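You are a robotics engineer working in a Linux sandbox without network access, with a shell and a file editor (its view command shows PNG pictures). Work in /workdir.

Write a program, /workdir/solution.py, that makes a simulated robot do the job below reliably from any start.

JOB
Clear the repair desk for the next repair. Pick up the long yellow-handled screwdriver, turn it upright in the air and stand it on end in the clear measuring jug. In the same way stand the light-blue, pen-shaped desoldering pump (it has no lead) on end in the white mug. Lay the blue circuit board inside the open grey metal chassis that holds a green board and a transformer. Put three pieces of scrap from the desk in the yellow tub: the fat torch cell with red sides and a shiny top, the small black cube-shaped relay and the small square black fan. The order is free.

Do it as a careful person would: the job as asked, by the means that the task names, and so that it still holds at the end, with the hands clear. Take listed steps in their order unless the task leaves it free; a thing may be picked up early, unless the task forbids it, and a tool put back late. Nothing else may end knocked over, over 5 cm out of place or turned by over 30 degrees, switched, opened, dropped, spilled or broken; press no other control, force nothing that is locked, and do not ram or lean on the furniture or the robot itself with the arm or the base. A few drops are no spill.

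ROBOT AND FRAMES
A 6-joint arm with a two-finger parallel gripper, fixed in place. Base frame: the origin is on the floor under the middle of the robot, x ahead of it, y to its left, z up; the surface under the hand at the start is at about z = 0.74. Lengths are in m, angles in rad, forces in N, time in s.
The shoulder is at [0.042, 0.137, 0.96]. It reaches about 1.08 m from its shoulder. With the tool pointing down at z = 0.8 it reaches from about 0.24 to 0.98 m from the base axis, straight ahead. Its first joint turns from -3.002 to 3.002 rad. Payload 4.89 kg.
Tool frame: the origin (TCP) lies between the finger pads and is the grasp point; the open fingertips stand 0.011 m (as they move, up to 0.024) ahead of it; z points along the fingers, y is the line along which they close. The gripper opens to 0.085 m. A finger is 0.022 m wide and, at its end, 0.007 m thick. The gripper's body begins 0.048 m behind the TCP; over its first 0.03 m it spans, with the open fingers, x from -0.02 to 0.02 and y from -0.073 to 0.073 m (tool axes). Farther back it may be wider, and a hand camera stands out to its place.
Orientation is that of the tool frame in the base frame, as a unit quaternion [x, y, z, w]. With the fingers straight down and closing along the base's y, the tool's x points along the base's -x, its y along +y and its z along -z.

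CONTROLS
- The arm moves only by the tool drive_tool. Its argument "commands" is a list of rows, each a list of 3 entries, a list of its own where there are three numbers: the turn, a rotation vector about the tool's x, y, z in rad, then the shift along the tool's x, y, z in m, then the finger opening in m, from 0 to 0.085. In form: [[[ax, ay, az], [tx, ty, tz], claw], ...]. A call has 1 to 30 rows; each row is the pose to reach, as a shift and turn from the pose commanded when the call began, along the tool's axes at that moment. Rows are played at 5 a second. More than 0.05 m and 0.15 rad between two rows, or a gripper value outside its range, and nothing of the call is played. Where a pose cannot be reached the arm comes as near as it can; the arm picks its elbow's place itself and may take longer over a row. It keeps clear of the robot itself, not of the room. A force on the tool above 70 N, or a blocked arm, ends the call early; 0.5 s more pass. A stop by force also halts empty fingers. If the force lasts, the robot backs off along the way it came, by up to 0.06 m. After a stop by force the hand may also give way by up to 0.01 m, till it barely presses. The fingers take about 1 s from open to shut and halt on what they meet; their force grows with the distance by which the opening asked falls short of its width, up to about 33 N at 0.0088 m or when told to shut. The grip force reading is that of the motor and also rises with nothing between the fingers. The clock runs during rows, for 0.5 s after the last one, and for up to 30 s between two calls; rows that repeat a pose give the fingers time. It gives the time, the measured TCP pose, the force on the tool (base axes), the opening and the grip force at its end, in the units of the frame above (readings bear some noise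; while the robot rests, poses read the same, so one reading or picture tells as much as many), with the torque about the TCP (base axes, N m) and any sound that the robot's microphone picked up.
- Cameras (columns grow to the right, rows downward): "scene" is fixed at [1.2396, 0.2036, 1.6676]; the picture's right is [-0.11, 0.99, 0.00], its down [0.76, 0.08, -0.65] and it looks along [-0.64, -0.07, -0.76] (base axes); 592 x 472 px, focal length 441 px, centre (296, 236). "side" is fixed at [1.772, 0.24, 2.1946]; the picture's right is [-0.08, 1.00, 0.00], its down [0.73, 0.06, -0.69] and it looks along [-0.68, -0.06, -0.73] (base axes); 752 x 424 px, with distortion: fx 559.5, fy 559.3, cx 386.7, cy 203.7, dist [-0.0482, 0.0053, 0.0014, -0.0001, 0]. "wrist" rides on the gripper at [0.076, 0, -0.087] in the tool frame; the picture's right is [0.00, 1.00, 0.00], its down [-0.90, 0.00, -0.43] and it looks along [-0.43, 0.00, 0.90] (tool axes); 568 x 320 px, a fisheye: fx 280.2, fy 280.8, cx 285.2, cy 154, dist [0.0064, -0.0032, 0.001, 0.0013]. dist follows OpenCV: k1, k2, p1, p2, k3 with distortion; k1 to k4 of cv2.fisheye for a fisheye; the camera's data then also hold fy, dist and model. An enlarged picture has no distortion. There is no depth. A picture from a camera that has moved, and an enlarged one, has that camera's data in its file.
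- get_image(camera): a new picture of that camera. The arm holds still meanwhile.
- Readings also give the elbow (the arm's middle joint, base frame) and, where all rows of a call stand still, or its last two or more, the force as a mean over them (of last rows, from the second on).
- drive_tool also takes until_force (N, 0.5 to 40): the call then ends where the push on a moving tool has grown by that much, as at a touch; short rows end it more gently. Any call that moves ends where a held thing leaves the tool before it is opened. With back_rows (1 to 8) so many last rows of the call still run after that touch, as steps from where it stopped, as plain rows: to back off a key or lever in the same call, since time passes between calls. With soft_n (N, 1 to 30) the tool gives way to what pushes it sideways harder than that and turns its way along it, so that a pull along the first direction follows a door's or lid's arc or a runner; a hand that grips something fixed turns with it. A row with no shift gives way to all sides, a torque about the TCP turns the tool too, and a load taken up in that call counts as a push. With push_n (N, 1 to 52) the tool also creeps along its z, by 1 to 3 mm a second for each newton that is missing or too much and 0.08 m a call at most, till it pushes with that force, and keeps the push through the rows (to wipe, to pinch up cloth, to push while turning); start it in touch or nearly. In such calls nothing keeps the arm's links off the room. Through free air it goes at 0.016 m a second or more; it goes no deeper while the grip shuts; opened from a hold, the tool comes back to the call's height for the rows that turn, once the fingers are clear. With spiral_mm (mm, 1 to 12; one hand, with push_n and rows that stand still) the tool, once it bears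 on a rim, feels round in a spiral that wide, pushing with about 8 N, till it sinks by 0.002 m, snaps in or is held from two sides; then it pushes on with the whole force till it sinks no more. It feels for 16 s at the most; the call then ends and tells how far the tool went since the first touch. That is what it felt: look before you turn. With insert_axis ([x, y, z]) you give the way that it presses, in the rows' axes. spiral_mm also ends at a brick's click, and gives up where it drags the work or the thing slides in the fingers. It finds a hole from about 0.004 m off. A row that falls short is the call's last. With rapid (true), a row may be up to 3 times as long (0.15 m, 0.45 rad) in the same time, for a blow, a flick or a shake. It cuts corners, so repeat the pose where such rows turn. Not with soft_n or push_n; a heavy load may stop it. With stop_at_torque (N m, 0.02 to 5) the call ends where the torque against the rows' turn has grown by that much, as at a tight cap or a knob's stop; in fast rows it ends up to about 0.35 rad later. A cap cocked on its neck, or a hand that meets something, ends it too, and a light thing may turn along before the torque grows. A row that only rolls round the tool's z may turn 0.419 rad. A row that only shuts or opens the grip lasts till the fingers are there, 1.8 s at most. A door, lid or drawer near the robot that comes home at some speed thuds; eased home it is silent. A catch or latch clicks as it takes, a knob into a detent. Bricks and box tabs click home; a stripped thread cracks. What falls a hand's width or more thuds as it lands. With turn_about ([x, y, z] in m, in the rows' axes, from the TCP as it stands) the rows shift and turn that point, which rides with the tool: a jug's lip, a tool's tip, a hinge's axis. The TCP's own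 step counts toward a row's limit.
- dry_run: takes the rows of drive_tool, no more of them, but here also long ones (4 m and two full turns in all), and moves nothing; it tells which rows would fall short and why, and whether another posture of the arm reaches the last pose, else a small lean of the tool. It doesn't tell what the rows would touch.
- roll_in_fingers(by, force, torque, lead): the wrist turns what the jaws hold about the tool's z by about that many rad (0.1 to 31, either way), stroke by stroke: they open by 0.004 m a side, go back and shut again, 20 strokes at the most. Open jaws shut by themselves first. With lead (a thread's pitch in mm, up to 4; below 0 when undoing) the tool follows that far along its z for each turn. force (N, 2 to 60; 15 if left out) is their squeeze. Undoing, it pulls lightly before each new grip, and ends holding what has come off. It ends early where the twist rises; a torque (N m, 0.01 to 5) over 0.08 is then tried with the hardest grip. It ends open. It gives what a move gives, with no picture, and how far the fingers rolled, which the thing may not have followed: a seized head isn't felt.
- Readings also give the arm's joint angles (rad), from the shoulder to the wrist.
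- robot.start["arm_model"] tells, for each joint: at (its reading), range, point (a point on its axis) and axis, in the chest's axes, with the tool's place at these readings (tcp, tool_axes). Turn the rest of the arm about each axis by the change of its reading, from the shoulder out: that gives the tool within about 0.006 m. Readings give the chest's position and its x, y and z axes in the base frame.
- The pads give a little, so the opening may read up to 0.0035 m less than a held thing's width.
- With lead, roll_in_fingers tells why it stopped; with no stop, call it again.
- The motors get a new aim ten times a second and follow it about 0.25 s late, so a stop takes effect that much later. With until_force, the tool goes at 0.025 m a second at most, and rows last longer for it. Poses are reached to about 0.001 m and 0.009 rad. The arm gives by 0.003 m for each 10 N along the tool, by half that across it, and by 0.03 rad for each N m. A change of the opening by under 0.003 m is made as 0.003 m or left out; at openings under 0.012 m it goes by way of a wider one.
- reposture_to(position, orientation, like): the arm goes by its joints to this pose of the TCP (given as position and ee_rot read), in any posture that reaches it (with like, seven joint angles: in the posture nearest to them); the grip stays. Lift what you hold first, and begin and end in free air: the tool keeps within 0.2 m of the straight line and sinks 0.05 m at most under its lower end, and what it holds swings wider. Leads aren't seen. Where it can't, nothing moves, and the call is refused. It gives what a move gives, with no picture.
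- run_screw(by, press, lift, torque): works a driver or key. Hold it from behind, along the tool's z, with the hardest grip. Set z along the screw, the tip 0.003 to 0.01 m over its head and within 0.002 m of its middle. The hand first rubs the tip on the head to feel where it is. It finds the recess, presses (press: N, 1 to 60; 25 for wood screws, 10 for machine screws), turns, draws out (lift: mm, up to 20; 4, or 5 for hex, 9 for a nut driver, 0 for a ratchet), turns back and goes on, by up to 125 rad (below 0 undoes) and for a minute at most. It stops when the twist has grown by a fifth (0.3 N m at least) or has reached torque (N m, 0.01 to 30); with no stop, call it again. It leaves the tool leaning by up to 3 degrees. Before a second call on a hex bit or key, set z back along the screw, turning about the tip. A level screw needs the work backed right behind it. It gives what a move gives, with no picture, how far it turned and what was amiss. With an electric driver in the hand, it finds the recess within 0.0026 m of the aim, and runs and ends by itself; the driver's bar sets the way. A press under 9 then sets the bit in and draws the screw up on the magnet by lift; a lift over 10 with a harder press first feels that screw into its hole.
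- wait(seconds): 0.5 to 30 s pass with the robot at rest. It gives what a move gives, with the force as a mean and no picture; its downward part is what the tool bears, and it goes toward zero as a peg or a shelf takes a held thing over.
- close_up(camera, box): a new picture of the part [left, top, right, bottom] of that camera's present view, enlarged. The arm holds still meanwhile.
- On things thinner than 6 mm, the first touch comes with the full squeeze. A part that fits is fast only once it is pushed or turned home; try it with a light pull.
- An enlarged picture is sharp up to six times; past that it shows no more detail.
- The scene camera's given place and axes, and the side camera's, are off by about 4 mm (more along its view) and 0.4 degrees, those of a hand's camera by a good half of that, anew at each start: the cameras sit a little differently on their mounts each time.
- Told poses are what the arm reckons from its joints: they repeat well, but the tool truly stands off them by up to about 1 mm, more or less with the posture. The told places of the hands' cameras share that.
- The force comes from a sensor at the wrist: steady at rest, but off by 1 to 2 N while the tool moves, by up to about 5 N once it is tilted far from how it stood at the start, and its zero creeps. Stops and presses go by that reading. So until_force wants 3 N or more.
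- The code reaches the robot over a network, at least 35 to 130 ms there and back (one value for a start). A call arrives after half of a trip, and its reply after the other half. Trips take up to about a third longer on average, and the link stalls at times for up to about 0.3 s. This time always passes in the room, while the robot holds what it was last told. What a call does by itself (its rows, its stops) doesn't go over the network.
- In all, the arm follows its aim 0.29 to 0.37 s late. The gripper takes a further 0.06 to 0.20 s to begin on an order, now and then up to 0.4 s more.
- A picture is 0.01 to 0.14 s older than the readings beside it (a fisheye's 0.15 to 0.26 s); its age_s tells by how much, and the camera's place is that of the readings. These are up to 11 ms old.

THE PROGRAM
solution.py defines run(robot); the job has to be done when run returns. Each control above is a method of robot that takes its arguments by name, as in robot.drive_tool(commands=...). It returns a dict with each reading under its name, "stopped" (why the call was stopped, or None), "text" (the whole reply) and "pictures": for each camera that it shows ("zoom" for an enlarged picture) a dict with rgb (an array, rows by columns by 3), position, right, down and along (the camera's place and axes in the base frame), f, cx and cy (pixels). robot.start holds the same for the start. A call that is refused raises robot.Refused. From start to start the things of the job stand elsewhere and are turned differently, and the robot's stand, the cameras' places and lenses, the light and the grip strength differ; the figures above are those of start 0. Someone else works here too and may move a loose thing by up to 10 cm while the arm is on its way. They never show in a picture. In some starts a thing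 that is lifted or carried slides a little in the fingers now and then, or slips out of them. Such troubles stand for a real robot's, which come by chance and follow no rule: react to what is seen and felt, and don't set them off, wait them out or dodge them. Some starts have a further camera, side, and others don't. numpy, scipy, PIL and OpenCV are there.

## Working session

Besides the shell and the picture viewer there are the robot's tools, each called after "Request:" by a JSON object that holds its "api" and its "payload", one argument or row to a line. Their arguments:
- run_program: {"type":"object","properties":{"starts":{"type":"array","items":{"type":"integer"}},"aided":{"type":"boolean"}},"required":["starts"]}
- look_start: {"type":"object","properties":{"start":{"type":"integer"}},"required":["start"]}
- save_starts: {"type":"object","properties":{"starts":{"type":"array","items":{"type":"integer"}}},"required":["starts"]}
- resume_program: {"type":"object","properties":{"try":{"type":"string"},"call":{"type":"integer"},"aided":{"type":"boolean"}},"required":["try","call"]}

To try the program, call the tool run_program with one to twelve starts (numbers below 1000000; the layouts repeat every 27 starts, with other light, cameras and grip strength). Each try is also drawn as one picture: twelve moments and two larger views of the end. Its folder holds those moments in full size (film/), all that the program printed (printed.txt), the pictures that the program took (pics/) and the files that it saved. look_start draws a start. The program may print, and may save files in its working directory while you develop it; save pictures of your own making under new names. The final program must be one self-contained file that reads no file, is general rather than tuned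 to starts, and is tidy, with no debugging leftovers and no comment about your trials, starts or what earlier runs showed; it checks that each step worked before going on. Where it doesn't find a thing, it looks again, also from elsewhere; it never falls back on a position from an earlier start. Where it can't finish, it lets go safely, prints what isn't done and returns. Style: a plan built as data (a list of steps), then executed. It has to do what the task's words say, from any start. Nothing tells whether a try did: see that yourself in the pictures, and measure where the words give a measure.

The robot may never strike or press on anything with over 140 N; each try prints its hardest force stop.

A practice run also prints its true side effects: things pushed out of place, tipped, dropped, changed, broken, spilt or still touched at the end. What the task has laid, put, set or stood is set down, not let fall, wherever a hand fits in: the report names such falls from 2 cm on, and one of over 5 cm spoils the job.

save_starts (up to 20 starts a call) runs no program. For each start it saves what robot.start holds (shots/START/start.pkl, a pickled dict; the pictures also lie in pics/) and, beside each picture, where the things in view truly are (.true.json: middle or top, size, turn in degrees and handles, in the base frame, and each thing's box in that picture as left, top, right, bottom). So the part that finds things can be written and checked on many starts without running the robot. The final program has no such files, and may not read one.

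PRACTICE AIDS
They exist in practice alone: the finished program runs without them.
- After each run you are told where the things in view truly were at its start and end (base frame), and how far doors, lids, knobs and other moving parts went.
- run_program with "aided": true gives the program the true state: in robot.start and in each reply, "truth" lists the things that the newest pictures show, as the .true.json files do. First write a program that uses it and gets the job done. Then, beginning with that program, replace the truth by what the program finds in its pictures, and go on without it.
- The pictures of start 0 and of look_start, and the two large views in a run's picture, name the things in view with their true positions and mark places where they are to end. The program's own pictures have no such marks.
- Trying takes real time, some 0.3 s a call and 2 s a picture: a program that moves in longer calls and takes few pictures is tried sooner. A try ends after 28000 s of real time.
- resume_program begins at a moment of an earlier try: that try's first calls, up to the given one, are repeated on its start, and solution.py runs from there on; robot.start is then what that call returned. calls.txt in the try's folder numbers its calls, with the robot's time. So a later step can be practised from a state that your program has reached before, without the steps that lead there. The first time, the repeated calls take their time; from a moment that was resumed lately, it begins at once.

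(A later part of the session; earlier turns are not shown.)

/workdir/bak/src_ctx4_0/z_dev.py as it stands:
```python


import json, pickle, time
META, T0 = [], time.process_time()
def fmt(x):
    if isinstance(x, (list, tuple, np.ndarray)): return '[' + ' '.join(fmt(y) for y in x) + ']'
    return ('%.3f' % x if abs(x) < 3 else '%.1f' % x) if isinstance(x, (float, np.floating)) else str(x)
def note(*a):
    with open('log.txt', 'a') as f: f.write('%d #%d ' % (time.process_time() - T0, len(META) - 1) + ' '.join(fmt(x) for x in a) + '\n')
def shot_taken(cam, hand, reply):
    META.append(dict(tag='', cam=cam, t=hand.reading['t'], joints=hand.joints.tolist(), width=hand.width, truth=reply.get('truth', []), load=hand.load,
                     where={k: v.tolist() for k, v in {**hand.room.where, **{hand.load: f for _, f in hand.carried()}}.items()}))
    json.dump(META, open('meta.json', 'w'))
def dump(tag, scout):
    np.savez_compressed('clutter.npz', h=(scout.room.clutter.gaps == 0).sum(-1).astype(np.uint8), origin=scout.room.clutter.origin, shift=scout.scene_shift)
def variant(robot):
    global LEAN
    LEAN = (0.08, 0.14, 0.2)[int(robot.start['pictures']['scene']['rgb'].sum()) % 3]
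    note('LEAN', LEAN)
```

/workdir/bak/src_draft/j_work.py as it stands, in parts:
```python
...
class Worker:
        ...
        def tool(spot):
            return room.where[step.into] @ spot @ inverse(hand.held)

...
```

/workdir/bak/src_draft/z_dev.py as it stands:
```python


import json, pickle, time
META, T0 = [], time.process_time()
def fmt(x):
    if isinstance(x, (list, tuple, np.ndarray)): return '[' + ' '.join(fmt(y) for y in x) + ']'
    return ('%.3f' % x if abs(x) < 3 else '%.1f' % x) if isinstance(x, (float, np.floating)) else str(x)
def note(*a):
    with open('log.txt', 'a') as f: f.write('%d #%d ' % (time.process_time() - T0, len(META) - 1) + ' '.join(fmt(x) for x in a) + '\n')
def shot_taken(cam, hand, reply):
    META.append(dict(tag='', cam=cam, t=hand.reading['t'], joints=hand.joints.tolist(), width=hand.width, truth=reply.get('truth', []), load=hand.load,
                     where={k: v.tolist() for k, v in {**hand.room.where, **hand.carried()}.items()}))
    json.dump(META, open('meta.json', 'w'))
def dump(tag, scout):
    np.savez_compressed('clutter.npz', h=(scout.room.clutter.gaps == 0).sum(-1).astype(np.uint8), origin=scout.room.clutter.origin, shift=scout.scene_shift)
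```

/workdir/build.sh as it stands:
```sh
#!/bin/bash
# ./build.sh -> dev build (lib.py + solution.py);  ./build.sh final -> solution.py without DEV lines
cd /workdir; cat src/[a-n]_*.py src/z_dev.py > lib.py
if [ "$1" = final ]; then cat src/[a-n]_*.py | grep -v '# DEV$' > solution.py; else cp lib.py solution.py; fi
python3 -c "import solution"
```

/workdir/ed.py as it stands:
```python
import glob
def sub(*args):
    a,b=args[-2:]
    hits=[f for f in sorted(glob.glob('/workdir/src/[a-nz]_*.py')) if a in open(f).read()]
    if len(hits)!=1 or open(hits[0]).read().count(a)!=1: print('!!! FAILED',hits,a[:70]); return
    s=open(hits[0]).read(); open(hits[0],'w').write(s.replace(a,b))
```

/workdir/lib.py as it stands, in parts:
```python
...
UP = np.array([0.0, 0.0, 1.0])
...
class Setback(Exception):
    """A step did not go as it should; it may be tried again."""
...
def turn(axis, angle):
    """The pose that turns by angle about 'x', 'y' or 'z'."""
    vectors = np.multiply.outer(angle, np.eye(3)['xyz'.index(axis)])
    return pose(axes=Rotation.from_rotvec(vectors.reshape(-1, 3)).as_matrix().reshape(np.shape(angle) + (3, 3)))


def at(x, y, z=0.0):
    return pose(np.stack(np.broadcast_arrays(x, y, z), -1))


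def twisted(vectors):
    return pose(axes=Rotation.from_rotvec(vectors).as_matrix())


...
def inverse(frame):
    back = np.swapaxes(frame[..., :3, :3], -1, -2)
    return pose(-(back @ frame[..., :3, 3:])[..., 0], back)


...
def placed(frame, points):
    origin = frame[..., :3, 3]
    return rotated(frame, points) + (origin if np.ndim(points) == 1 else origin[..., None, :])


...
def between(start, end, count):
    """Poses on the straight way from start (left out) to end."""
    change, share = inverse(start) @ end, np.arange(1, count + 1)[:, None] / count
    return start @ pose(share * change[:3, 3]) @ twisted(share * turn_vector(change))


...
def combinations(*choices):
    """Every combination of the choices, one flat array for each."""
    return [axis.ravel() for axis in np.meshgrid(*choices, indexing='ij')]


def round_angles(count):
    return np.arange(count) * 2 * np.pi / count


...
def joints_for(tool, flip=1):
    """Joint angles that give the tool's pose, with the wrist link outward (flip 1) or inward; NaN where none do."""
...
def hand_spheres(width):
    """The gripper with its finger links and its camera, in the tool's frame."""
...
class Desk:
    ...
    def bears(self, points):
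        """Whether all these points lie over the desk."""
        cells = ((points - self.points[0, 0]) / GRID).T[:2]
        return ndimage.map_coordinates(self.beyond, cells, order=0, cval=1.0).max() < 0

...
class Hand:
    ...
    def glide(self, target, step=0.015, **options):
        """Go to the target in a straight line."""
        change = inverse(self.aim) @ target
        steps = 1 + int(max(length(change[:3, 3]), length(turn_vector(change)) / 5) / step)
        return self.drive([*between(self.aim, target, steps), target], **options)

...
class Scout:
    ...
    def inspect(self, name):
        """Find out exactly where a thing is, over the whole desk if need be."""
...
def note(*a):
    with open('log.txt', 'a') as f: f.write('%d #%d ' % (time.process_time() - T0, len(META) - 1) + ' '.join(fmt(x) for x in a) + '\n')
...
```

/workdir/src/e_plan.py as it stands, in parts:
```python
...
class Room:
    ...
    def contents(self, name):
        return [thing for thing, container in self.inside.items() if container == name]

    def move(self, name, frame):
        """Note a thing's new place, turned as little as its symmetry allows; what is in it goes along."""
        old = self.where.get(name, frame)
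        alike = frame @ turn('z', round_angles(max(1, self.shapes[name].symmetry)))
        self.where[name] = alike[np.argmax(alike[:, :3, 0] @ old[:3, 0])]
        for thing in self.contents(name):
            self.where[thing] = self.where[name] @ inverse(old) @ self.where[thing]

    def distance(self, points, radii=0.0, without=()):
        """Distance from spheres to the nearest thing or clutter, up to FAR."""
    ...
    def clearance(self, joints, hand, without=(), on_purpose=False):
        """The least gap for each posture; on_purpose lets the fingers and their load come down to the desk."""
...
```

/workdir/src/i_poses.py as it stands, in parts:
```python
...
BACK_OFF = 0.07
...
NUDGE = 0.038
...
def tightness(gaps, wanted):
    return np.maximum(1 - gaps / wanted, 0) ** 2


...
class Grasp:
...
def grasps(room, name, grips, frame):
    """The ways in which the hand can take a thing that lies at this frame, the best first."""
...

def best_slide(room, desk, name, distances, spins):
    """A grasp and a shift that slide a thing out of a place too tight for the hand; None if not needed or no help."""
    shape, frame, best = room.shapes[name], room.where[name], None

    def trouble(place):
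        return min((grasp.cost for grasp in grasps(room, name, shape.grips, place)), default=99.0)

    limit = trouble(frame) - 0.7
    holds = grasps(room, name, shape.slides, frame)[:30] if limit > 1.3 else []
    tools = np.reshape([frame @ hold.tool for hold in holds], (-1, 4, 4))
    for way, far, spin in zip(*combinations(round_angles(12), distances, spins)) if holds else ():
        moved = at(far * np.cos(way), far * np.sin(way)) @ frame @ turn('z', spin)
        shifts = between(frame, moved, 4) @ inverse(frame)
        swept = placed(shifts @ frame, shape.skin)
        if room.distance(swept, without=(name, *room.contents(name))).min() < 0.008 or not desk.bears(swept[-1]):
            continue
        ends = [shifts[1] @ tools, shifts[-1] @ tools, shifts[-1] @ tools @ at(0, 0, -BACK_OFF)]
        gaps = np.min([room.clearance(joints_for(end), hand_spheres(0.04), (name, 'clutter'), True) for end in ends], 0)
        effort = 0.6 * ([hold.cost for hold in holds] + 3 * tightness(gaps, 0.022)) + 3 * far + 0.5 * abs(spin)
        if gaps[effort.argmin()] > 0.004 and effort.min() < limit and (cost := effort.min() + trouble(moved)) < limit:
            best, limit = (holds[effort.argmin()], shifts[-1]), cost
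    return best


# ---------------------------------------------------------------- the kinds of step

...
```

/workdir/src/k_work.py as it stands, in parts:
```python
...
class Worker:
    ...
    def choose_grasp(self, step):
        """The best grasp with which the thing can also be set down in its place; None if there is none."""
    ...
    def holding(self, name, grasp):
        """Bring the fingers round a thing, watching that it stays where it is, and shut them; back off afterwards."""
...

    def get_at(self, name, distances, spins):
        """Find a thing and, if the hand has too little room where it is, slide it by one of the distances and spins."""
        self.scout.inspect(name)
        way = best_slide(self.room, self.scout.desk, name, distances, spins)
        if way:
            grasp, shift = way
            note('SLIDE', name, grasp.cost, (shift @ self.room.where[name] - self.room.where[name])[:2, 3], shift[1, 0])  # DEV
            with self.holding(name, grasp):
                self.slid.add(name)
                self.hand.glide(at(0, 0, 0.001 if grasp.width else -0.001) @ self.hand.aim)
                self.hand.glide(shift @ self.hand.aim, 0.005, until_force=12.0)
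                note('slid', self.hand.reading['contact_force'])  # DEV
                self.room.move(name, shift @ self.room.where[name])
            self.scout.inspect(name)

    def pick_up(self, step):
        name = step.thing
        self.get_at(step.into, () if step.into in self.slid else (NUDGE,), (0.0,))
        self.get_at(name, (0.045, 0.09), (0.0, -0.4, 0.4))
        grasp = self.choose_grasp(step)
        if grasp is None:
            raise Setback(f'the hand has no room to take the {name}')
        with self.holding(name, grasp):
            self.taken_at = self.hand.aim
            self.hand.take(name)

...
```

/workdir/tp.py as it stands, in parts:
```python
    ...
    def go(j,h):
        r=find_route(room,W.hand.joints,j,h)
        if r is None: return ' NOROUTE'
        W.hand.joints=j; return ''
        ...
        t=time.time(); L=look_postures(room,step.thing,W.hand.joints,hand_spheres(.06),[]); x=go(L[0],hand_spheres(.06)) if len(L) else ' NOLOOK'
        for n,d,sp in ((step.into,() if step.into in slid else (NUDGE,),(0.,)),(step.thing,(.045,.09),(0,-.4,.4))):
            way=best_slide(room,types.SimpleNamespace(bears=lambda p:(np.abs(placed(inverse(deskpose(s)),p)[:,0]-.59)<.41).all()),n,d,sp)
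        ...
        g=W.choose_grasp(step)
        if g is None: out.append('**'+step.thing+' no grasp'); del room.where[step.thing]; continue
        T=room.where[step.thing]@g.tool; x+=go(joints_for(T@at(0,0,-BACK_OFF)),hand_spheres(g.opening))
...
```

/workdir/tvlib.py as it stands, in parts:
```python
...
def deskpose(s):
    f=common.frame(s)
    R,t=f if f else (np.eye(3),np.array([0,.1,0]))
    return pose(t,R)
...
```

```bash
cd /workdir && python3 - <<'E'
from ed import sub
s=open('src/i_poses.py').read()
a=s.index('def best_slide'); b=s.index('# ---------------------------------------------------------------- the kinds of step')
s=s[:a]+'''def trouble(room, name, frame):
    """The cost of the best way to reach a thing that lies at this frame."""
    return min((grasp.cost for grasp in grasps(room, name, room.shapes[name].grips, frame)), default=np.inf)


def best_slide(room, desk, name, limit, distances, spins):
    """A grasp, the tool's last pose and the thing's new frame for the best slide that costs less than the limit."""
    shape, frame, best = room.shapes[name], room.where[name], None
    holds = grasps(room, name, shape.slides, frame)[:30]
    if not holds:
        return None
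    tools, pressing = np.array([hold.tool for hold in holds]), np.array([[hold.width == 0] for hold in holds])

    def tools_at(place, share):
        """Fingers that only press on the thing come more upright on the way."""
        return place @ tools @ twisted(0.45 * share * pressing * np.cross(tools[:, 2, :3], UP))

    for way, far, spin in zip(*combinations(round_angles(12), distances, spins)):
        places = between(frame, at(far * np.cos(way), far * np.sin(way)) @ frame @ turn('z', spin), 4)
        swept, ends = placed(places, shape.skin), tools_at(places[-1], 1)
        if room.distance(swept, without=(name, *room.contents(name))).min() < 0.008 or not desk.bears(swept[-1]):
            continue
        gaps = np.min([room.clearance(joints_for(poses), hand_spheres(0.04), (name, 'clutter'), True)
                       for poses in (tools_at(places[1], 0.5), ends, ends @ at(0, 0, -BACK_OFF))], 0)
        effort = 0.6 * ([hold.cost for hold in holds] + 3 * tightness(gaps, 0.022)) + 3 * far + 0.5 * abs(spin)
        k = effort.argmin()
        if gaps[k] > 0.004 and effort[k] < limit and (cost := effort[k] + trouble(room, name, places[-1])) < limit:
            best, limit = (holds[k], ends[k], places[-1]), cost
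    return best


'''+s[b:]
open('src/i_poses.py','w').write(s)
s=open('src/k_work.py').read()
a=s.index('    def get_at'); b=s.index('        if grasp is None:\n            raise Setback(f\'the hand has no room')
s=s[:a]+'''    def ease(self, name, cost, distances, spins):
        """If reaching a thing costs too much, slide it by one of the distances and spins; tells whether that was done."""
        hand = self.hand
        way = best_slide(self.room, self.scout.desk, name, cost - 0.7, distances, spins) if cost > 2 else None
        if way is None:
            return False
        grasp, end, place = way
        note('SLIDE', name, cost, grasp.cost, (place - self.room.where[name])[:2, 3])  # DEV
        with self.holding(name, grasp):
            self.slid.add(name)
            height = at(0, 0, 0.001 if grasp.width else -0.001)
            hand.glide(height @ hand.aim)
            hand.glide(hand.aim @ inverse(self.tried[-1]) @ end, 0.005, until_force=12.0)
            note('slid', hand.reading['contact_force'])  # DEV
            self.room.move(name, place)
        self.scout.inspect(name)
        return True

    def pick_up(self, step):
        name = step.thing
        self.scout.inspect(step.into)
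        if step.into not in self.slid:
            self.ease(step.into, trouble(self.room, step.into, self.room.where[step.into]), (NUDGE,), (0.0,))
        self.scout.inspect(name)
        grasp = self.choose_grasp(step)
        if self.ease(name, grasp.cost if grasp else np.inf, (0.045, 0.09), (0.0, -0.4, 0.4)):
            grasp = self.choose_grasp(step)
'''+s[b:]
open('src/k_work.py','w').write(s)
s=open('tp.py').read()
a=s.index("        for n,d,sp in"); b=s.index("        if g is None:")
s=s[:a]+'''        for n,d,sp in ((step.into,(NUDGE,),(0.,)),(step.thing,(.045,.09),(0,-.4,.4))):
            if n==step.thing: g=W.choose_grasp(step); c=g.cost if g else np.inf
            else: c=0 if n in slid else trouble(room,n,room.where[n])
            way=best_slide(room,types.SimpleNamespace(bears=lambda p:(np.abs(placed(inverse(deskpose(s)),p)[:,0]-.59)<.41).all()),n,c-.7,d,sp) if c>2 else None
            if way:
                x+=go(joints_for(room.where[n]@way[0].tool@at(0,0,-BACK_OFF)),hand_spheres(way[0].opening)); room.move(n,way[2]); x+=' SLIDE(%s %.1f %.2f>%.2f)'%(n,way[0].cost,way[0].tool[2,2],way[1][2,2]); slid.add(n)
                if n==step.thing: g=W.choose_grasp(step)
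'''+s[b:]
open('tp.py','w').write(s)
E
./build.sh; export OMP_NUM_THREADS=1; (python3 tp.py 11,14,15 > o1.txt &  python3 tp.py 6,19,21 > o2.txt; wait); cat o1.txt o2.txt | sed 's/; sc 0\.[0-3] t[0-9]* 0\.[0-3]//; s/; pu 0\.[0-3] t[0-9]* 0\.[0-3]$//; s/0\././g'
```

```text
11 bo .2 t29 1.0 f4; fa .0 t7 1.3 f20; ce .0 t0 1.6 f9; re .0 t0 1.7 f23; sc 2.2 t24 .2
14 bo .5 t29 .8 f-0; fa .1 t14 1.4 f20; ce .0 t0 1.1 f4; re .4 t29 1.7 f23; sc .3 t11 .9 SLIDE(screwdriver .0 -1.00>-1.00); pu .8 t6 .2
15 bo .0 t0 1.0 f1; fa .1 t14 1.5 f20 SLIDE(fan .6 -.88>-.96); ce .0 t0 1.6 f10; re .0 t0 2.0 f26
6 bo .9 t43 1.5 f0; fa .1 t14 1.5 f20 SLIDE(fan .9 -.81>-.94); ce .0 t0 1.7 f10; re .6 t8 1.7 f24
19 bo .5 t7 GAP9 .8 f-7; fa .2 t21 1.1 f19 SLIDE(fan .8 -.73>-.90); ce .0 t7 1.1 f7; re .0 t0 1.5 f16
21 bo .8 t43 .9 f2; fa 1.6 t14 1.6 f19 SLIDE(fan .7 -.88>-.96); ce .0 t0 1.1 f4; re .0 t0 1.7 f17
```

```bash
cd /workdir && python3 - <<'E'
from ed import sub
sub("(holds[k], ends[k], places[-1]), cost","(holds[k], inverse(frame @ tools[k]) @ ends[k], places[-1]), cost")
sub("A grasp, the tool's last pose and","A grasp, the tool's motion and")
sub("grasp, end, place = way","grasp, motion, place = way")
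sub("""            height = at(0, 0, 0.001 if grasp.width else -0.001)
            hand.glide(height @ hand.aim)
            hand.glide(hand.aim @ inverse(self.tried[-1]) @ end, 0.005, until_force=12.0)""","""            hand.glide(at(0, 0, 0.001 if grasp.width else -0.001) @ hand.aim)
            hand.glide(hand.aim @ motion, 0.005, until_force=12.0)""")
E
./build.sh; cp -r src bak/src_ctx4_1; cat > lg.py <<'E'
import sys,re,glob
# lg.py RUNPREFIX [-v]: only unusual lines
V='-v' in sys.argv
for r in sorted(sum([glob.glob('runs/'+a+'*') if '_' not in a else ['runs/'+a.replace('_','_start')] for a in sys.argv[1:] if a!='-v'],[])):
    out=[];done=[]
    for l in open(f'{r}/log.txt'):
        w=l.split(); k=w[2]; B=re.findall(r'\[([^\[\]]*)\]',l); marks=[float(x) for x in re.findall(r'\] (-?\d\.\d+)\]',l)]
        if k=='LEAN': head='== '+r[5:]+' lean '+w[3]; continue
        if k=='wrist' and float(B[1])>.5: continue
        if k=='cand' and marks and marks[0]>.38 and (len(marks)<2 or marks[1]<marks[0]-.1): continue
        if k=='track' and ('unseen' in l or float(w[-1])>0.44 and max(abs(float(x)) for x in B[1].split())<5): continue
        if k=='near' and marks and marks[0]>.5: continue
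        if not V:
            if k=='grasp' and w[-1]!='None' and float(w[-1])<2.2 and float(w[-2])<2: continue
            if k=='shut' and max(abs(float(x)) for x in B[0].split())<8: continue
            if k=='load' and (float(w[-3])<float(w[-2])+.08 and float(w[-2])>.4): continue
            if k=='placing' and float(w[3])<2.2: continue
            if k=='stop' and 'as much as was ask' in l and max(abs(float(x)) for x in B[0].split())<8: continue
            if k=='down' and float(w[3])<.006: continue
            if k=='done?' and float(w[4])>.45: continue
            if k=='DONE': done.append(w[3][:2]+str(int(float(w[4])))); continue
        out.append(re.sub(r'(?<!\d)0\.','.',' '.join(w[1:]).replace('stopped in row','row').replace('the force on the tool changed by as much as was ask','force').replace('; the commanded pose is',''))[:150])
    print(head,' '.join(done)); print('\n'.join(out))
E
```

```text
(no output)
```

Request:
{"api": "run_program", "payload": {
  "starts": [52,33,41,38,34,37,43,44],
  "aided": true
}}

```text
start 52: the program ran to its end; ended at 448 s after 207 calls; force stops 0; side effects: cell bin was pushed out of place; picture: runs/015_start52/film.png
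truly, at the start (base frame, m): red torch cell middle [0.188, 0.434, 0.771], turned 115.0 degrees; flat cell tub middle [0.892, 0.25, 0.78], turned 137.0 degrees; blunt flat screwdriver middle [0.254, 0.339, 0.75], turned -135.0 degrees; jug top [0.638, 0.452, 0.744], turned -45.0 degrees; desoldering pump middle [0.053, 0.536, 0.75], turned -137.0 degrees; test mug top [0.373, 0.256, 0.747], turned -31.0 degrees; circuit board middle [0.706, 0.257, 0.747], turned 157.0 degrees; open receiver chassis middle [0.513, 0.089, 0.772], turned -130.0 degrees; relay middle [0.715, 0.633, 0.752], turned 136.0 degrees; salvaged fan middle [0.824, 0.387, 0.75], turned -175.0 degrees; yellow clamp lamp top switch middle [0.869, 0.184, 1.153], turned to -0.0 degrees (shut 0.0, open 44.0); test mug middle [0.389, 0.247, 0.787], turned -31.0 degrees; ring choke middle [0.693, 0.045, 0.747], turned 139.0 degrees
truly, at the end (base frame, m): red torch cell middle [0.763, 0.274, 0.792], turned -120.0 degrees; flat cell tub middle [0.805, 0.268, 0.78], turned 142.0 degrees; blunt flat screwdriver middle [0.646, 0.452, 0.83], turned 174.0 degrees; jug top [0.637, 0.452, 0.744], turned -44.0 degrees; desoldering pump middle [0.374, 0.282, 0.836], turned -98.0 degrees; test mug top [0.373, 0.256, 0.747], turned -31.0 degrees; circuit board middle [0.429, 0.064, 0.751], turned 147.0 degrees; open receiver chassis middle [0.513, 0.089, 0.772], turned -130.0 degrees; relay middle [0.811, 0.285, 0.776], turned -5.0 degrees; salvaged fan middle [0.787, 0.277, 0.754], turned -83.0 degrees; yellow clamp lamp top switch middle [0.869, 0.184, 1.153], turned to -0.0 degrees (shut 0.0, open 44.0)
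truly, parts that move: yellow clamp lamp top switch turns from 0 (shut) to 44 (open) degrees: -0 at the start, -0 to -0 on the way, -0 at the end; capacitor tester test button slides from 0 (shut) to 3 (open) mm: -0 at the start, -0 to -0 on the way, -0 at the end; remote tester power switch turns from 0 (shut) to 44 (open) degrees: -0 at the start, -0 to -0 on the way, -0 at the end; second salvaged fan rotor turns from 0 (shut) to 360 (open) degrees: -0 at the start, -0.2 to 23 on the way, 22.6 at the end; open-backed remote power button slides from 0 (shut) to 3 (open) mm: -0 at the start, -0 to -0 on the way, -0 at the end; capacitor discharger discharge button slides from 0 (shut) to 3 (open) mm: -0 at the start, -0 to -0 on the way, -0 at the end

start 33: the program ran to its end; ended at 458 s after 211 calls; force stops 0; side effects: none; picture: runs/015_start33/film.png
truly, at the start (base frame, m): red torch cell middle [0.395, 0.341, 0.771], turned -45.0 degrees; flat cell tub middle [0.673, -0.286, 0.78], turned 135.0 degrees; blunt flat screwdriver middle [0.492, 0.239, 0.75], turned -86.0 degrees; desoldering pump middle [0.3, 0.326, 0.75], turned -98.0 degrees; test mug top [0.38, -0.033, 0.747], turned 103.0 degrees; circuit board middle [0.79, -0.439, 0.747], turned -112.0 degrees; open receiver chassis middle [0.427, -0.243, 0.772], turned -6.0 degrees; relay middle [0.801, -0.325, 0.752], turned -105.0 degrees; salvaged fan middle [1.048, -0.312, 0.75], turned -92.0 degrees; yellow clamp lamp top switch middle [0.745, -0.435, 1.153], turned to -0.0 degrees (shut 0.0, open 44.0); ring choke middle [0.522, -0.409, 0.747], turned 94.0 degrees; thick copper wire spool middle [0.573, -0.517, 0.77], turned -41.0 degrees; circuit board middle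 [0.407, -0.632, 0.747], turned 0.0 degrees
truly, at the end (base frame, m): red torch cell middle [0.647, -0.255, 0.775], turned 56.0 degrees; flat cell tub middle [0.674, -0.286, 0.78], turned 135.0 degrees; blunt flat screwdriver middle [0.773, -0.069, 0.828], turned -87.0 degrees; jug top [0.771, -0.082, 0.744], turned -90.0 degrees; desoldering pump middle [0.384, -0.016, 0.824], turned -106.0 degrees; circuit board middle [0.496, -0.305, 0.751], turned 6.0 degrees; open receiver chassis middle [0.427, -0.243, 0.772], turned -6.0 degrees; relay middle [0.697, -0.284, 0.776], turned -21.0 degrees; salvaged fan middle [0.671, -0.298, 0.754], turned 134.0 degrees; yellow clamp lamp top switch middle [0.745, -0.435, 1.153], turned to -0.0 degrees (shut 0.0, open 44.0)
truly, parts that move: yellow clamp lamp top switch turns from 0 (shut) to 44 (open) degrees: -0 at the start, -0 to -0 on the way, -0 at the end; capacitor tester test button slides from 0 (shut) to 3 (open) mm: -0 at the start, -0 to -0 on the way, -0 at the end; bench power supply power switch turns from 0 (shut) to 44 (open) degrees: -0 at the start, -0 to -0 on the way, -0 at the end; remote tester power switch turns from 0 (shut) to 44 (open) degrees: -0 at the start, -0 to -0 on the way, -0 at the end; second salvaged fan rotor turns from 0 (shut) to 360 (open) degrees: 0 at the start, 0 to 0 on the way, -0 at the end; capacitor discharger discharge button slides from 0 (shut) to 3 (open) mm: -0 at the start, -0 to -0 on the way, -0 at the end; open-backed remote power button slides from 0 (shut) to 3 (open) mm: -0 at the start, -0 to -0 on the way, -0 at the end; repair desk right drawer slides from 0 (shut) to 390 (open) mm: 0 at the start, 0 to 0 on the way, 0 at the end

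start 41: the program ran to its end; ended at 525 s after 242 calls; force stops 0; side effects: none; picture: runs/015_start41/film.png
truly, at the start (base frame, m): red torch cell middle [0.244, 0.555, 0.771], turned -46.0 degrees; flat cell tub middle [0.604, -0.029, 0.78], turned 48.0 degrees; blunt flat screwdriver middle [0.23, 0.41, 0.75], turned 102.0 degrees; jug top [0.671, 0.168, 0.744], turned -90.0 degrees; desoldering pump middle [0.307, 0.486, 0.75], turned 100.0 degrees; test mug top [0.336, 0.336, 0.747], turned -87.0 degrees; circuit board middle [0.806, -0.032, 0.747], turned 172.0 degrees; open receiver chassis middle [0.36, 0.015, 0.772], turned -82.0 degrees; relay middle [0.783, 0.211, 0.752], turned -168.0 degrees; salvaged fan middle [0.947, 0.02, 0.75], turned 103.0 degrees; yellow clamp lamp top switch middle [0.644, -0.185, 1.153], turned to -0.0 degrees (shut 0.0, open 44.0); speaker driver middle [0.555, -0.197, 0.757], turned -129.0 degrees; thick copper wire spool middle [0.473, -0.267, 0.77], turned -41.0 degrees; ring choke middle [0.422, -0.159, 0.747], turned 94.0 degrees; medium capacitor middle [0.561, -0.291, 0.76], turned 46.0 degrees; dead steam cleaner middle [0.86, -0.222, 0.907], turned -90.0 degrees
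truly, at the end (base frame, m): red torch cell middle [0.627, 0.002, 0.775], turned 11.0 degrees; flat cell tub middle [0.603, -0.03, 0.78], turned 48.0 degrees; blunt flat screwdriver middle [0.661, 0.167, 0.83], turned -8.0 degrees; jug top [0.669, 0.167, 0.744], turned -94.0 degrees; desoldering pump middle [0.324, 0.359, 0.836], turned -71.0 degrees; test mug top [0.336, 0.336, 0.747], turned -87.0 degrees; circuit board middle [0.331, -0.049, 0.755], turned 90.0 degrees; open receiver chassis middle [0.36, 0.015, 0.772], turned -82.0 degrees; relay middle [0.586, -0.038, 0.776], turned -73.0 degrees; salvaged fan middle [0.6, -0.038, 0.754], turned 138.0 degrees; yellow clamp lamp top switch middle [0.644, -0.185, 1.153], turned to -0.0 degrees (shut 0.0, open 44.0)
truly, parts that move: yellow clamp lamp top switch turns from 0 (shut) to 44 (open) degrees: -0 at the start, -0 to -0 on the way, -0 at the end; capacitor tester test button slides from 0 (shut) to 3 (open) mm: -0 at the start, -0 to -0 on the way, -0 at the end; bench power supply power switch turns from 0 (shut) to 44 (open) degrees: -0 at the start, -0 to -0 on the way, -0 at the end; second salvaged fan rotor turns from 0 (shut) to 360 (open) degrees: -0 at the start, -0 to -0 on the way, 0 at the end; remote tester power switch turns from 0 (shut) to 44 (open) degrees: -0 at the start, -0 to -0 on the way, -0 at the end; open-backed remote power button slides from 0 (shut) to 3 (open) mm: -0 at the start, -0 to -0 on the way, -0 at the end; repair desk right drawer slides from 0 (shut) to 390 (open) mm: 0 at the start, 0 to 0 on the way, 0 at the end; capacitor discharger discharge button slides from 0 (shut) to 3 (open) mm: -0 at the start, -0 to -0 on the way, -0 at the end

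start 38: the program ran to its end; ended at 431 s after 207 calls; force stops 0; side effects: none; picture: runs/015_start38/film.png
truly, at the start (base frame, m): red torch cell middle [0.03, 0.585, 0.771], turned -166.0 degrees; flat cell tub middle [0.699, 0.31, 0.78], turned 6.0 degrees; blunt flat screwdriver middle [0.193, 0.253, 0.75], turned 120.0 degrees; jug top [0.61, 0.463, 0.744], turned 46.0 degrees; desoldering pump middle [0.009, 0.464, 0.75], turned -28.0 degrees; test mug top [0.234, 0.354, 0.747], turned 129.0 degrees; circuit board middle [0.856, 0.433, 0.747], turned -39.0 degrees; open receiver chassis middle [0.436, 0.117, 0.772], turned 133.0 degrees; relay middle [0.578, 0.643, 0.752], turned 86.0 degrees; salvaged fan middle [0.74, 0.607, 0.75], turned -20.0 degrees; test mug middle [0.223, 0.368, 0.787], turned 129.0 degrees; pliers middle [0.377, 0.411, 0.748], turned -45.0 degrees; open-backed remote power button middle [0.371, 0.552, 0.764], slid to -0.0 (shut 0.0, open 0.003); stubby screwdriver middle [0.453, 0.453, 0.756], turned -35.0 degrees; yellow penlight cell middle [0.256, 0.588, 0.759], turned -107.0 degrees; open-backed remote middle [0.304, 0.573, 0.751], turned -107.0 degrees
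truly, at the end (base frame, m): red torch cell middle [0.66, 0.304, 0.775], turned -139.0 degrees; flat cell tub middle [0.699, 0.31, 0.78], turned 6.0 degrees; blunt flat screwdriver middle [0.61, 0.471, 0.83], turned -96.0 degrees; jug top [0.61, 0.463, 0.744], turned 46.0 degrees; desoldering pump middle [0.238, 0.329, 0.836], turned 97.0 degrees; test mug top [0.234, 0.354, 0.747], turned 129.0 degrees; circuit board middle [0.419, 0.204, 0.751], turned 52.0 degrees; open receiver chassis middle [0.436, 0.117, 0.772], turned 133.0 degrees; relay middle [0.702, 0.332, 0.776], turned 3.0 degrees; salvaged fan middle [0.705, 0.317, 0.754], turned 6.0 degrees
truly, parts that move: open-backed remote power button slides from 0 (shut) to 3 (open) mm: -0 at the start, -0 to -0 on the way, -0 at the end; capacitor tester test button slides from 0 (shut) to 3 (open) mm: -0 at the start, -0 to -0 on the way, -0 at the end; yellow clamp lamp top switch turns from 0 (shut) to 44 (open) degrees: -0 at the start, -0 to -0 on the way, -0 at the end; second salvaged fan rotor turns from 0 (shut) to 360 (open) degrees: -0 at the start, -0 to -0 on the way, -0 at the end; capacitor discharger discharge button slides from 0 (shut) to 3 (open) mm: -0 at the start, -0 to -0 on the way, -0 at the end; remote tester power switch turns from 0 (shut) to 44 (open) degrees: -0 at the start, -0 to -0 on the way, -0 at the end; repair desk right drawer slides from 0 (shut) to 390 (open) mm: 0 at the start, 0 to 0 on the way, 0 at the end

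start 34: the program ran to its end; ended at 411 s after 194 calls; force stops 0; side effects: none; picture: runs/015_start34/film.png
truly, at the start (base frame, m): red torch cell middle [0.242, 0.584, 0.771], turned 129.0 degrees; flat cell tub middle [0.585, -0.038, 0.78], turned 70.0 degrees; blunt flat screwdriver middle [0.264, 0.328, 0.75], turned -3.0 degrees; jug top [0.671, 0.168, 0.744], turned -90.0 degrees; desoldering pump middle [0.33, 0.585, 0.75], turned -71.0 degrees; test mug top [0.32, 0.25, 0.747], turned -90.0 degrees; circuit board middle [0.728, -0.111, 0.747], turned 72.0 degrees; open receiver chassis middle [0.36, 0.015, 0.772], turned -82.0 degrees; relay middle [0.752, -0.003, 0.752], turned -93.0 degrees; salvaged fan middle [0.842, -0.015, 0.75], turned 109.0 degrees; yellow clamp lamp top switch middle [0.645, -0.185, 1.153], turned to -0.0 degrees (shut 0.0, open 44.0); dead steam cleaner middle [0.86, -0.222, 0.907], turned -90.0 degrees; measuring jug middle [0.671, 0.154, 0.812], turned -90.0 degrees; speaker driver middle [0.555, -0.197, 0.757], turned -129.0 degrees; second salvaged fan rotor middle [0.842, -0.015, 0.751], turned to 0.0 degrees (shut 0.0, open 360.0); ring choke middle [0.422, -0.159, 0.747], turned 94.0 degrees
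truly, at the end (base frame, m): red torch cell middle [0.604, -0.004, 0.775], turned 80.0 degrees; flat cell tub middle [0.585, -0.038, 0.78], turned 70.0 degrees; blunt flat screwdriver middle [0.701, 0.142, 0.845], turned 137.0 degrees; jug top [0.671, 0.168, 0.744], turned -90.0 degrees; desoldering pump middle [0.321, 0.276, 0.837], turned -101.0 degrees; test mug top [0.32, 0.25, 0.747], turned -90.0 degrees; circuit board middle [0.313, -0.044, 0.755], turned -93.0 degrees; open receiver chassis middle [0.36, 0.015, 0.772], turned -82.0 degrees; relay middle [0.566, -0.055, 0.776], turned -156.0 degrees; salvaged fan middle [0.59, -0.049, 0.754], turned -18.0 degrees; yellow clamp lamp top switch middle [0.645, -0.185, 1.153], turned to -0.0 degrees (shut 0.0, open 44.0)
truly, parts that move: yellow clamp lamp top switch turns from 0 (shut) to 44 (open) degrees: -0 at the start, -0 to -0 on the way, -0 at the end; second salvaged fan rotor turns from 0 (shut) to 360 (open) degrees: 0 at the start, -0.4 to 0.2 on the way, -0.1 at the end; capacitor tester test button slides from 0 (shut) to 3 (open) mm: -0 at the start, -0 to -0 on the way, -0 at the end; remote tester power switch turns from 0 (shut) to 44 (open) degrees: -0 at the start, -0 to -0 on the way, -0 at the end; open-backed remote power button slides from 0 (shut) to 3 (open) mm: -0 at the start, -0 to -0 on the way, -0 at the end; repair desk right drawer slides from 0 (shut) to 390 (open) mm: 0 at the start, 0 to 0 on the way, 0 at the end; capacitor discharger discharge button slides from 0 (shut) to 3 (open) mm: -0 at the start, -0 to -0 on the way, -0 at the end

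start 37: the program ran to its end; ended at 405 s after 197 calls; force stops 0; side effects: none; picture: runs/015_start37/film.png
truly, at the start (base frame, m): red torch cell middle [0.39, -0.141, 0.771], turned 77.0 degrees; flat cell tub middle [0.278, -0.739, 0.78], turned -104.0 degrees; blunt flat screwdriver middle [0.339, -0.254, 0.75], turned 135.0 degrees; jug top [0.452, -0.638, 0.744], turned -135.0 degrees; desoldering pump middle [0.51, -0.03, 0.75], turned 33.0 degrees; circuit board middle [0.248, -0.937, 0.747], turned 48.0 degrees; open receiver chassis middle [0.106, -0.544, 0.772], turned -46.0 degrees; relay middle [0.499, -0.925, 0.752], turned -148.0 degrees; salvaged fan middle [0.6, -0.751, 0.75], turned -137.0 degrees; yellow penlight cell middle [0.552, -0.291, 0.759], turned 163.0 degrees; relay middle [0.665, -0.283, 0.752], turned -115.0 degrees; blue torch cell middle [0.806, -0.212, 0.771], turned -135.0 degrees; medium capacitor middle [0.704, -0.357, 0.76], turned -135.0 degrees; open-backed remote middle [0.537, -0.339, 0.751], turned 163.0 degrees; large capacitor middle [0.672, -0.403, 0.762], turned -135.0 degrees; small motor middle [0.859, -0.251, 0.761], turned -135.0 degrees
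truly, at the end (base frame, m): red torch cell middle [0.29, -0.714, 0.795], turned 16.0 degrees; flat cell tub middle [0.278, -0.739, 0.78], turned -104.0 degrees; blunt flat screwdriver middle [0.457, -0.644, 0.83], turned 148.0 degrees; jug top [0.451, -0.637, 0.744], turned -135.0 degrees; desoldering pump middle [0.154, -0.267, 0.825], turned -43.0 degrees; test mug top [0.17, -0.276, 0.747], turned 46.0 degrees; circuit board middle [0.111, -0.622, 0.751], turned -129.0 degrees; open receiver chassis middle [0.106, -0.544, 0.772], turned -46.0 degrees; relay middle [0.284, -0.76, 0.776], turned -152.0 degrees; salvaged fan middle [0.287, -0.735, 0.754], turned 166.0 degrees
truly, parts that move: capacitor tester test button slides from 0 (shut) to 3 (open) mm: -0 at the start, -0 to -0 on the way, -0 at the end; bench power supply power switch turns from 0 (shut) to 44 (open) degrees: -0 at the start, -0 to -0 on the way, -0 at the end; yellow clamp lamp top switch turns from 0 (shut) to 44 (open) degrees: -0 at the start, -0 to -0 on the way, -0 at the end; remote tester power switch turns from 0 (shut) to 44 (open) degrees: -0 at the start, -0 to -0 on the way, -0 at the end; second salvaged fan rotor turns from 0 (shut) to 360 (open) degrees: -0 at the start, -0 to 1.4 on the way, 1.4 at the end; capacitor discharger discharge button slides from 0 (shut) to 3 (open) mm: -0 at the start, -0 to -0 on the way, -0 at the end; open-backed remote power button slides from 0 (shut) to 3 (open) mm: -0 at the start, -0 to -0 on the way, -0 at the end; repair desk right drawer slides from 0 (shut) to 390 (open) mm: 0 at the start, 0 to 0 on the way, 0 at the end

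start 43: the program ran to its end; ended at 670 s after 334 calls; force stops 0; side effects: none; picture: runs/015_start43/film.png
truly, at the start (base frame, m): red torch cell middle [0.534, 0.431, 0.771], turned 139.0 degrees; flat cell tub middle [0.65, -0.16, 0.78], turned -90.0 degrees; blunt flat screwdriver middle [0.408, 0.304, 0.75], turned 91.0 degrees; jug top [0.721, 0.018, 0.744], turned -90.0 degrees; desoldering pump middle [0.276, 0.427, 0.75], turned 53.0 degrees; test mug top [0.35, 0.073, 0.747], turned 106.0 degrees; circuit board middle [0.843, -0.155, 0.747], turned 54.0 degrees; open receiver chassis middle [0.41, -0.135, 0.772], turned -82.0 degrees; relay middle [0.742, -0.274, 0.752], turned -79.0 degrees; salvaged fan middle [1.014, -0.135, 0.75], turned 45.0 degrees; yellow penlight cell middle [0.546, 0.335, 0.759], turned -152.0 degrees; open-backed remote power button middle [0.603, 0.228, 0.764], slid to -0.0 (shut 0.0, open 0.003); open-backed remote middle [0.57, 0.29, 0.751], turned -152.0 degrees; reservoir capacitor middle [0.7, 0.285, 0.765], turned -90.0 degrees; large capacitor middle [0.71, 0.34, 0.762], turned -90.0 degrees; relay middle [0.62, 0.42, 0.752], turned -70.0 degrees
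truly, at the end (base frame, m): red torch cell middle [0.655, -0.198, 0.775], turned -70.0 degrees; flat cell tub middle [0.65, -0.16, 0.78], turned -90.0 degrees; blunt flat screwdriver middle [0.767, 0.025, 0.845], turned 174.0 degrees; jug top [0.724, 0.021, 0.744], turned -92.0 degrees; desoldering pump middle [0.333, 0.054, 0.837], turned 33.0 degrees; circuit board middle [0.369, -0.192, 0.755], turned -3.0 degrees; open receiver chassis middle [0.41, -0.135, 0.772], turned -82.0 degrees; relay middle [0.639, -0.136, 0.776], turned 156.0 degrees; salvaged fan middle [0.645, -0.152, 0.754], turned -90.0 degrees
truly, parts that move: open-backed remote power button slides from 0 (shut) to 3 (open) mm: -0 at the start, -0 to -0 on the way, -0 at the end; capacitor tester test button slides from 0 (shut) to 3 (open) mm: -0 at the start, -0 to -0 on the way, -0 at the end; bench power supply power switch turns from 0 (shut) to 44 (open) degrees: -0 at the start, -0 to -0 on the way, -0 at the end; yellow clamp lamp top switch turns from 0 (shut) to 44 (open) degrees: -0 at the start, -0 to -0 on the way, -0 at the end; second salvaged fan rotor turns from 0 (shut) to 360 (open) degrees: -0 at the start, -3.6 to -0 on the way, -3.4 at the end; remote tester power switch turns from 0 (shut) to 44 (open) degrees: -0 at the start, -0 to -0 on the way, -0 at the end; capacitor discharger discharge button slides from 0 (shut) to 3 (open) mm: -0 at the start, -0 to -0 on the way, -0 at the end; repair desk right drawer slides from 0 (shut) to 390 (open) mm: 0 at the start, 0 to 0 on the way, 0 at the end

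start 44: the program ran to its end; ended at 590 s after 317 calls; force stops 0; side effects: none; picture: runs/015_start44/film.png
truly, at the start (base frame, m): red torch cell middle [0.179, 0.39, 0.771], turned -44.0 degrees; flat cell tub middle [0.753, 0.309, 0.78], turned 130.0 degrees; blunt flat screwdriver middle [0.143, 0.357, 0.75], turned -48.0 degrees; jug top [0.567, 0.452, 0.744], turned -45.0 degrees; desoldering pump middle [-0.006, 0.525, 0.75], turned 117.0 degrees; test mug top [0.272, 0.197, 0.747], turned 171.0 degrees; circuit board middle [0.643, 0.582, 0.747], turned 34.0 degrees; open receiver chassis middle [0.416, 0.029, 0.772], turned -47.0 degrees; relay middle [0.884, 0.433, 0.752], turned 97.0 degrees; salvaged fan middle [0.886, 0.565, 0.75], turned 48.0 degrees; ring choke middle [0.622, 0.045, 0.747], turned 139.0 degrees; yellow clamp lamp top switch middle [0.799, 0.183, 1.153], turned to -0.0 degrees (shut 0.0, open 44.0); thick copper wire spool middle [0.736, 0.005, 0.77], turned 4.0 degrees; circuit board middle [0.699, -0.194, 0.747], turned 45.0 degrees; speaker driver middle [0.744, 0.112, 0.757], turned -84.0 degrees; medium capacitor middle [0.815, 0.05, 0.76], turned 91.0 degrees
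truly, at the end (base frame, m): red torch cell middle [0.73, 0.336, 0.775], turned -174.0 degrees; flat cell tub middle [0.753, 0.309, 0.78], turned 130.0 degrees; blunt flat screwdriver middle [0.575, 0.451, 0.83], turned 169.0 degrees; jug top [0.567, 0.452, 0.744], turned -45.0 degrees; desoldering pump middle [0.265, 0.172, 0.837], turned 77.0 degrees; circuit board middle [0.431, -0.05, 0.751], turned 134.0 degrees; open receiver chassis middle [0.416, 0.029, 0.772], turned -47.0 degrees; relay middle [0.779, 0.298, 0.776], turned 104.0 degrees; salvaged fan middle [0.762, 0.296, 0.754], turned 61.0 degrees; yellow clamp lamp top switch middle [0.799, 0.183, 1.153], turned to -0.0 degrees (shut 0.0, open 44.0)
truly, parts that move: yellow clamp lamp top switch turns from 0 (shut) to 44 (open) degrees: -0 at the start, -0 to -0 on the way, -0 at the end; capacitor tester test button slides from 0 (shut) to 3 (open) mm: -0 at the start, -0 to -0 on the way, -0 at the end; bench power supply power switch turns from 0 (shut) to 44 (open) degrees: -0 at the start, -0 to -0 on the way, -0 at the end; remote tester power switch turns from 0 (shut) to 44 (open) degrees: -0 at the start, -0 to -0 on the way, -0 at the end; capacitor discharger discharge button slides from 0 (shut) to 3 (open) mm: -0 at the start, -0 to -0 on the way, -0 at the end; second salvaged fan rotor turns from 0 (shut) to 360 (open) degrees: -0 at the start, -0 to 0.9 on the way, 0.9 at the end; open-backed remote power button slides from 0 (shut) to 3 (open) mm: -0 at the start, -0 to -0 on the way, -0 at the end
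```

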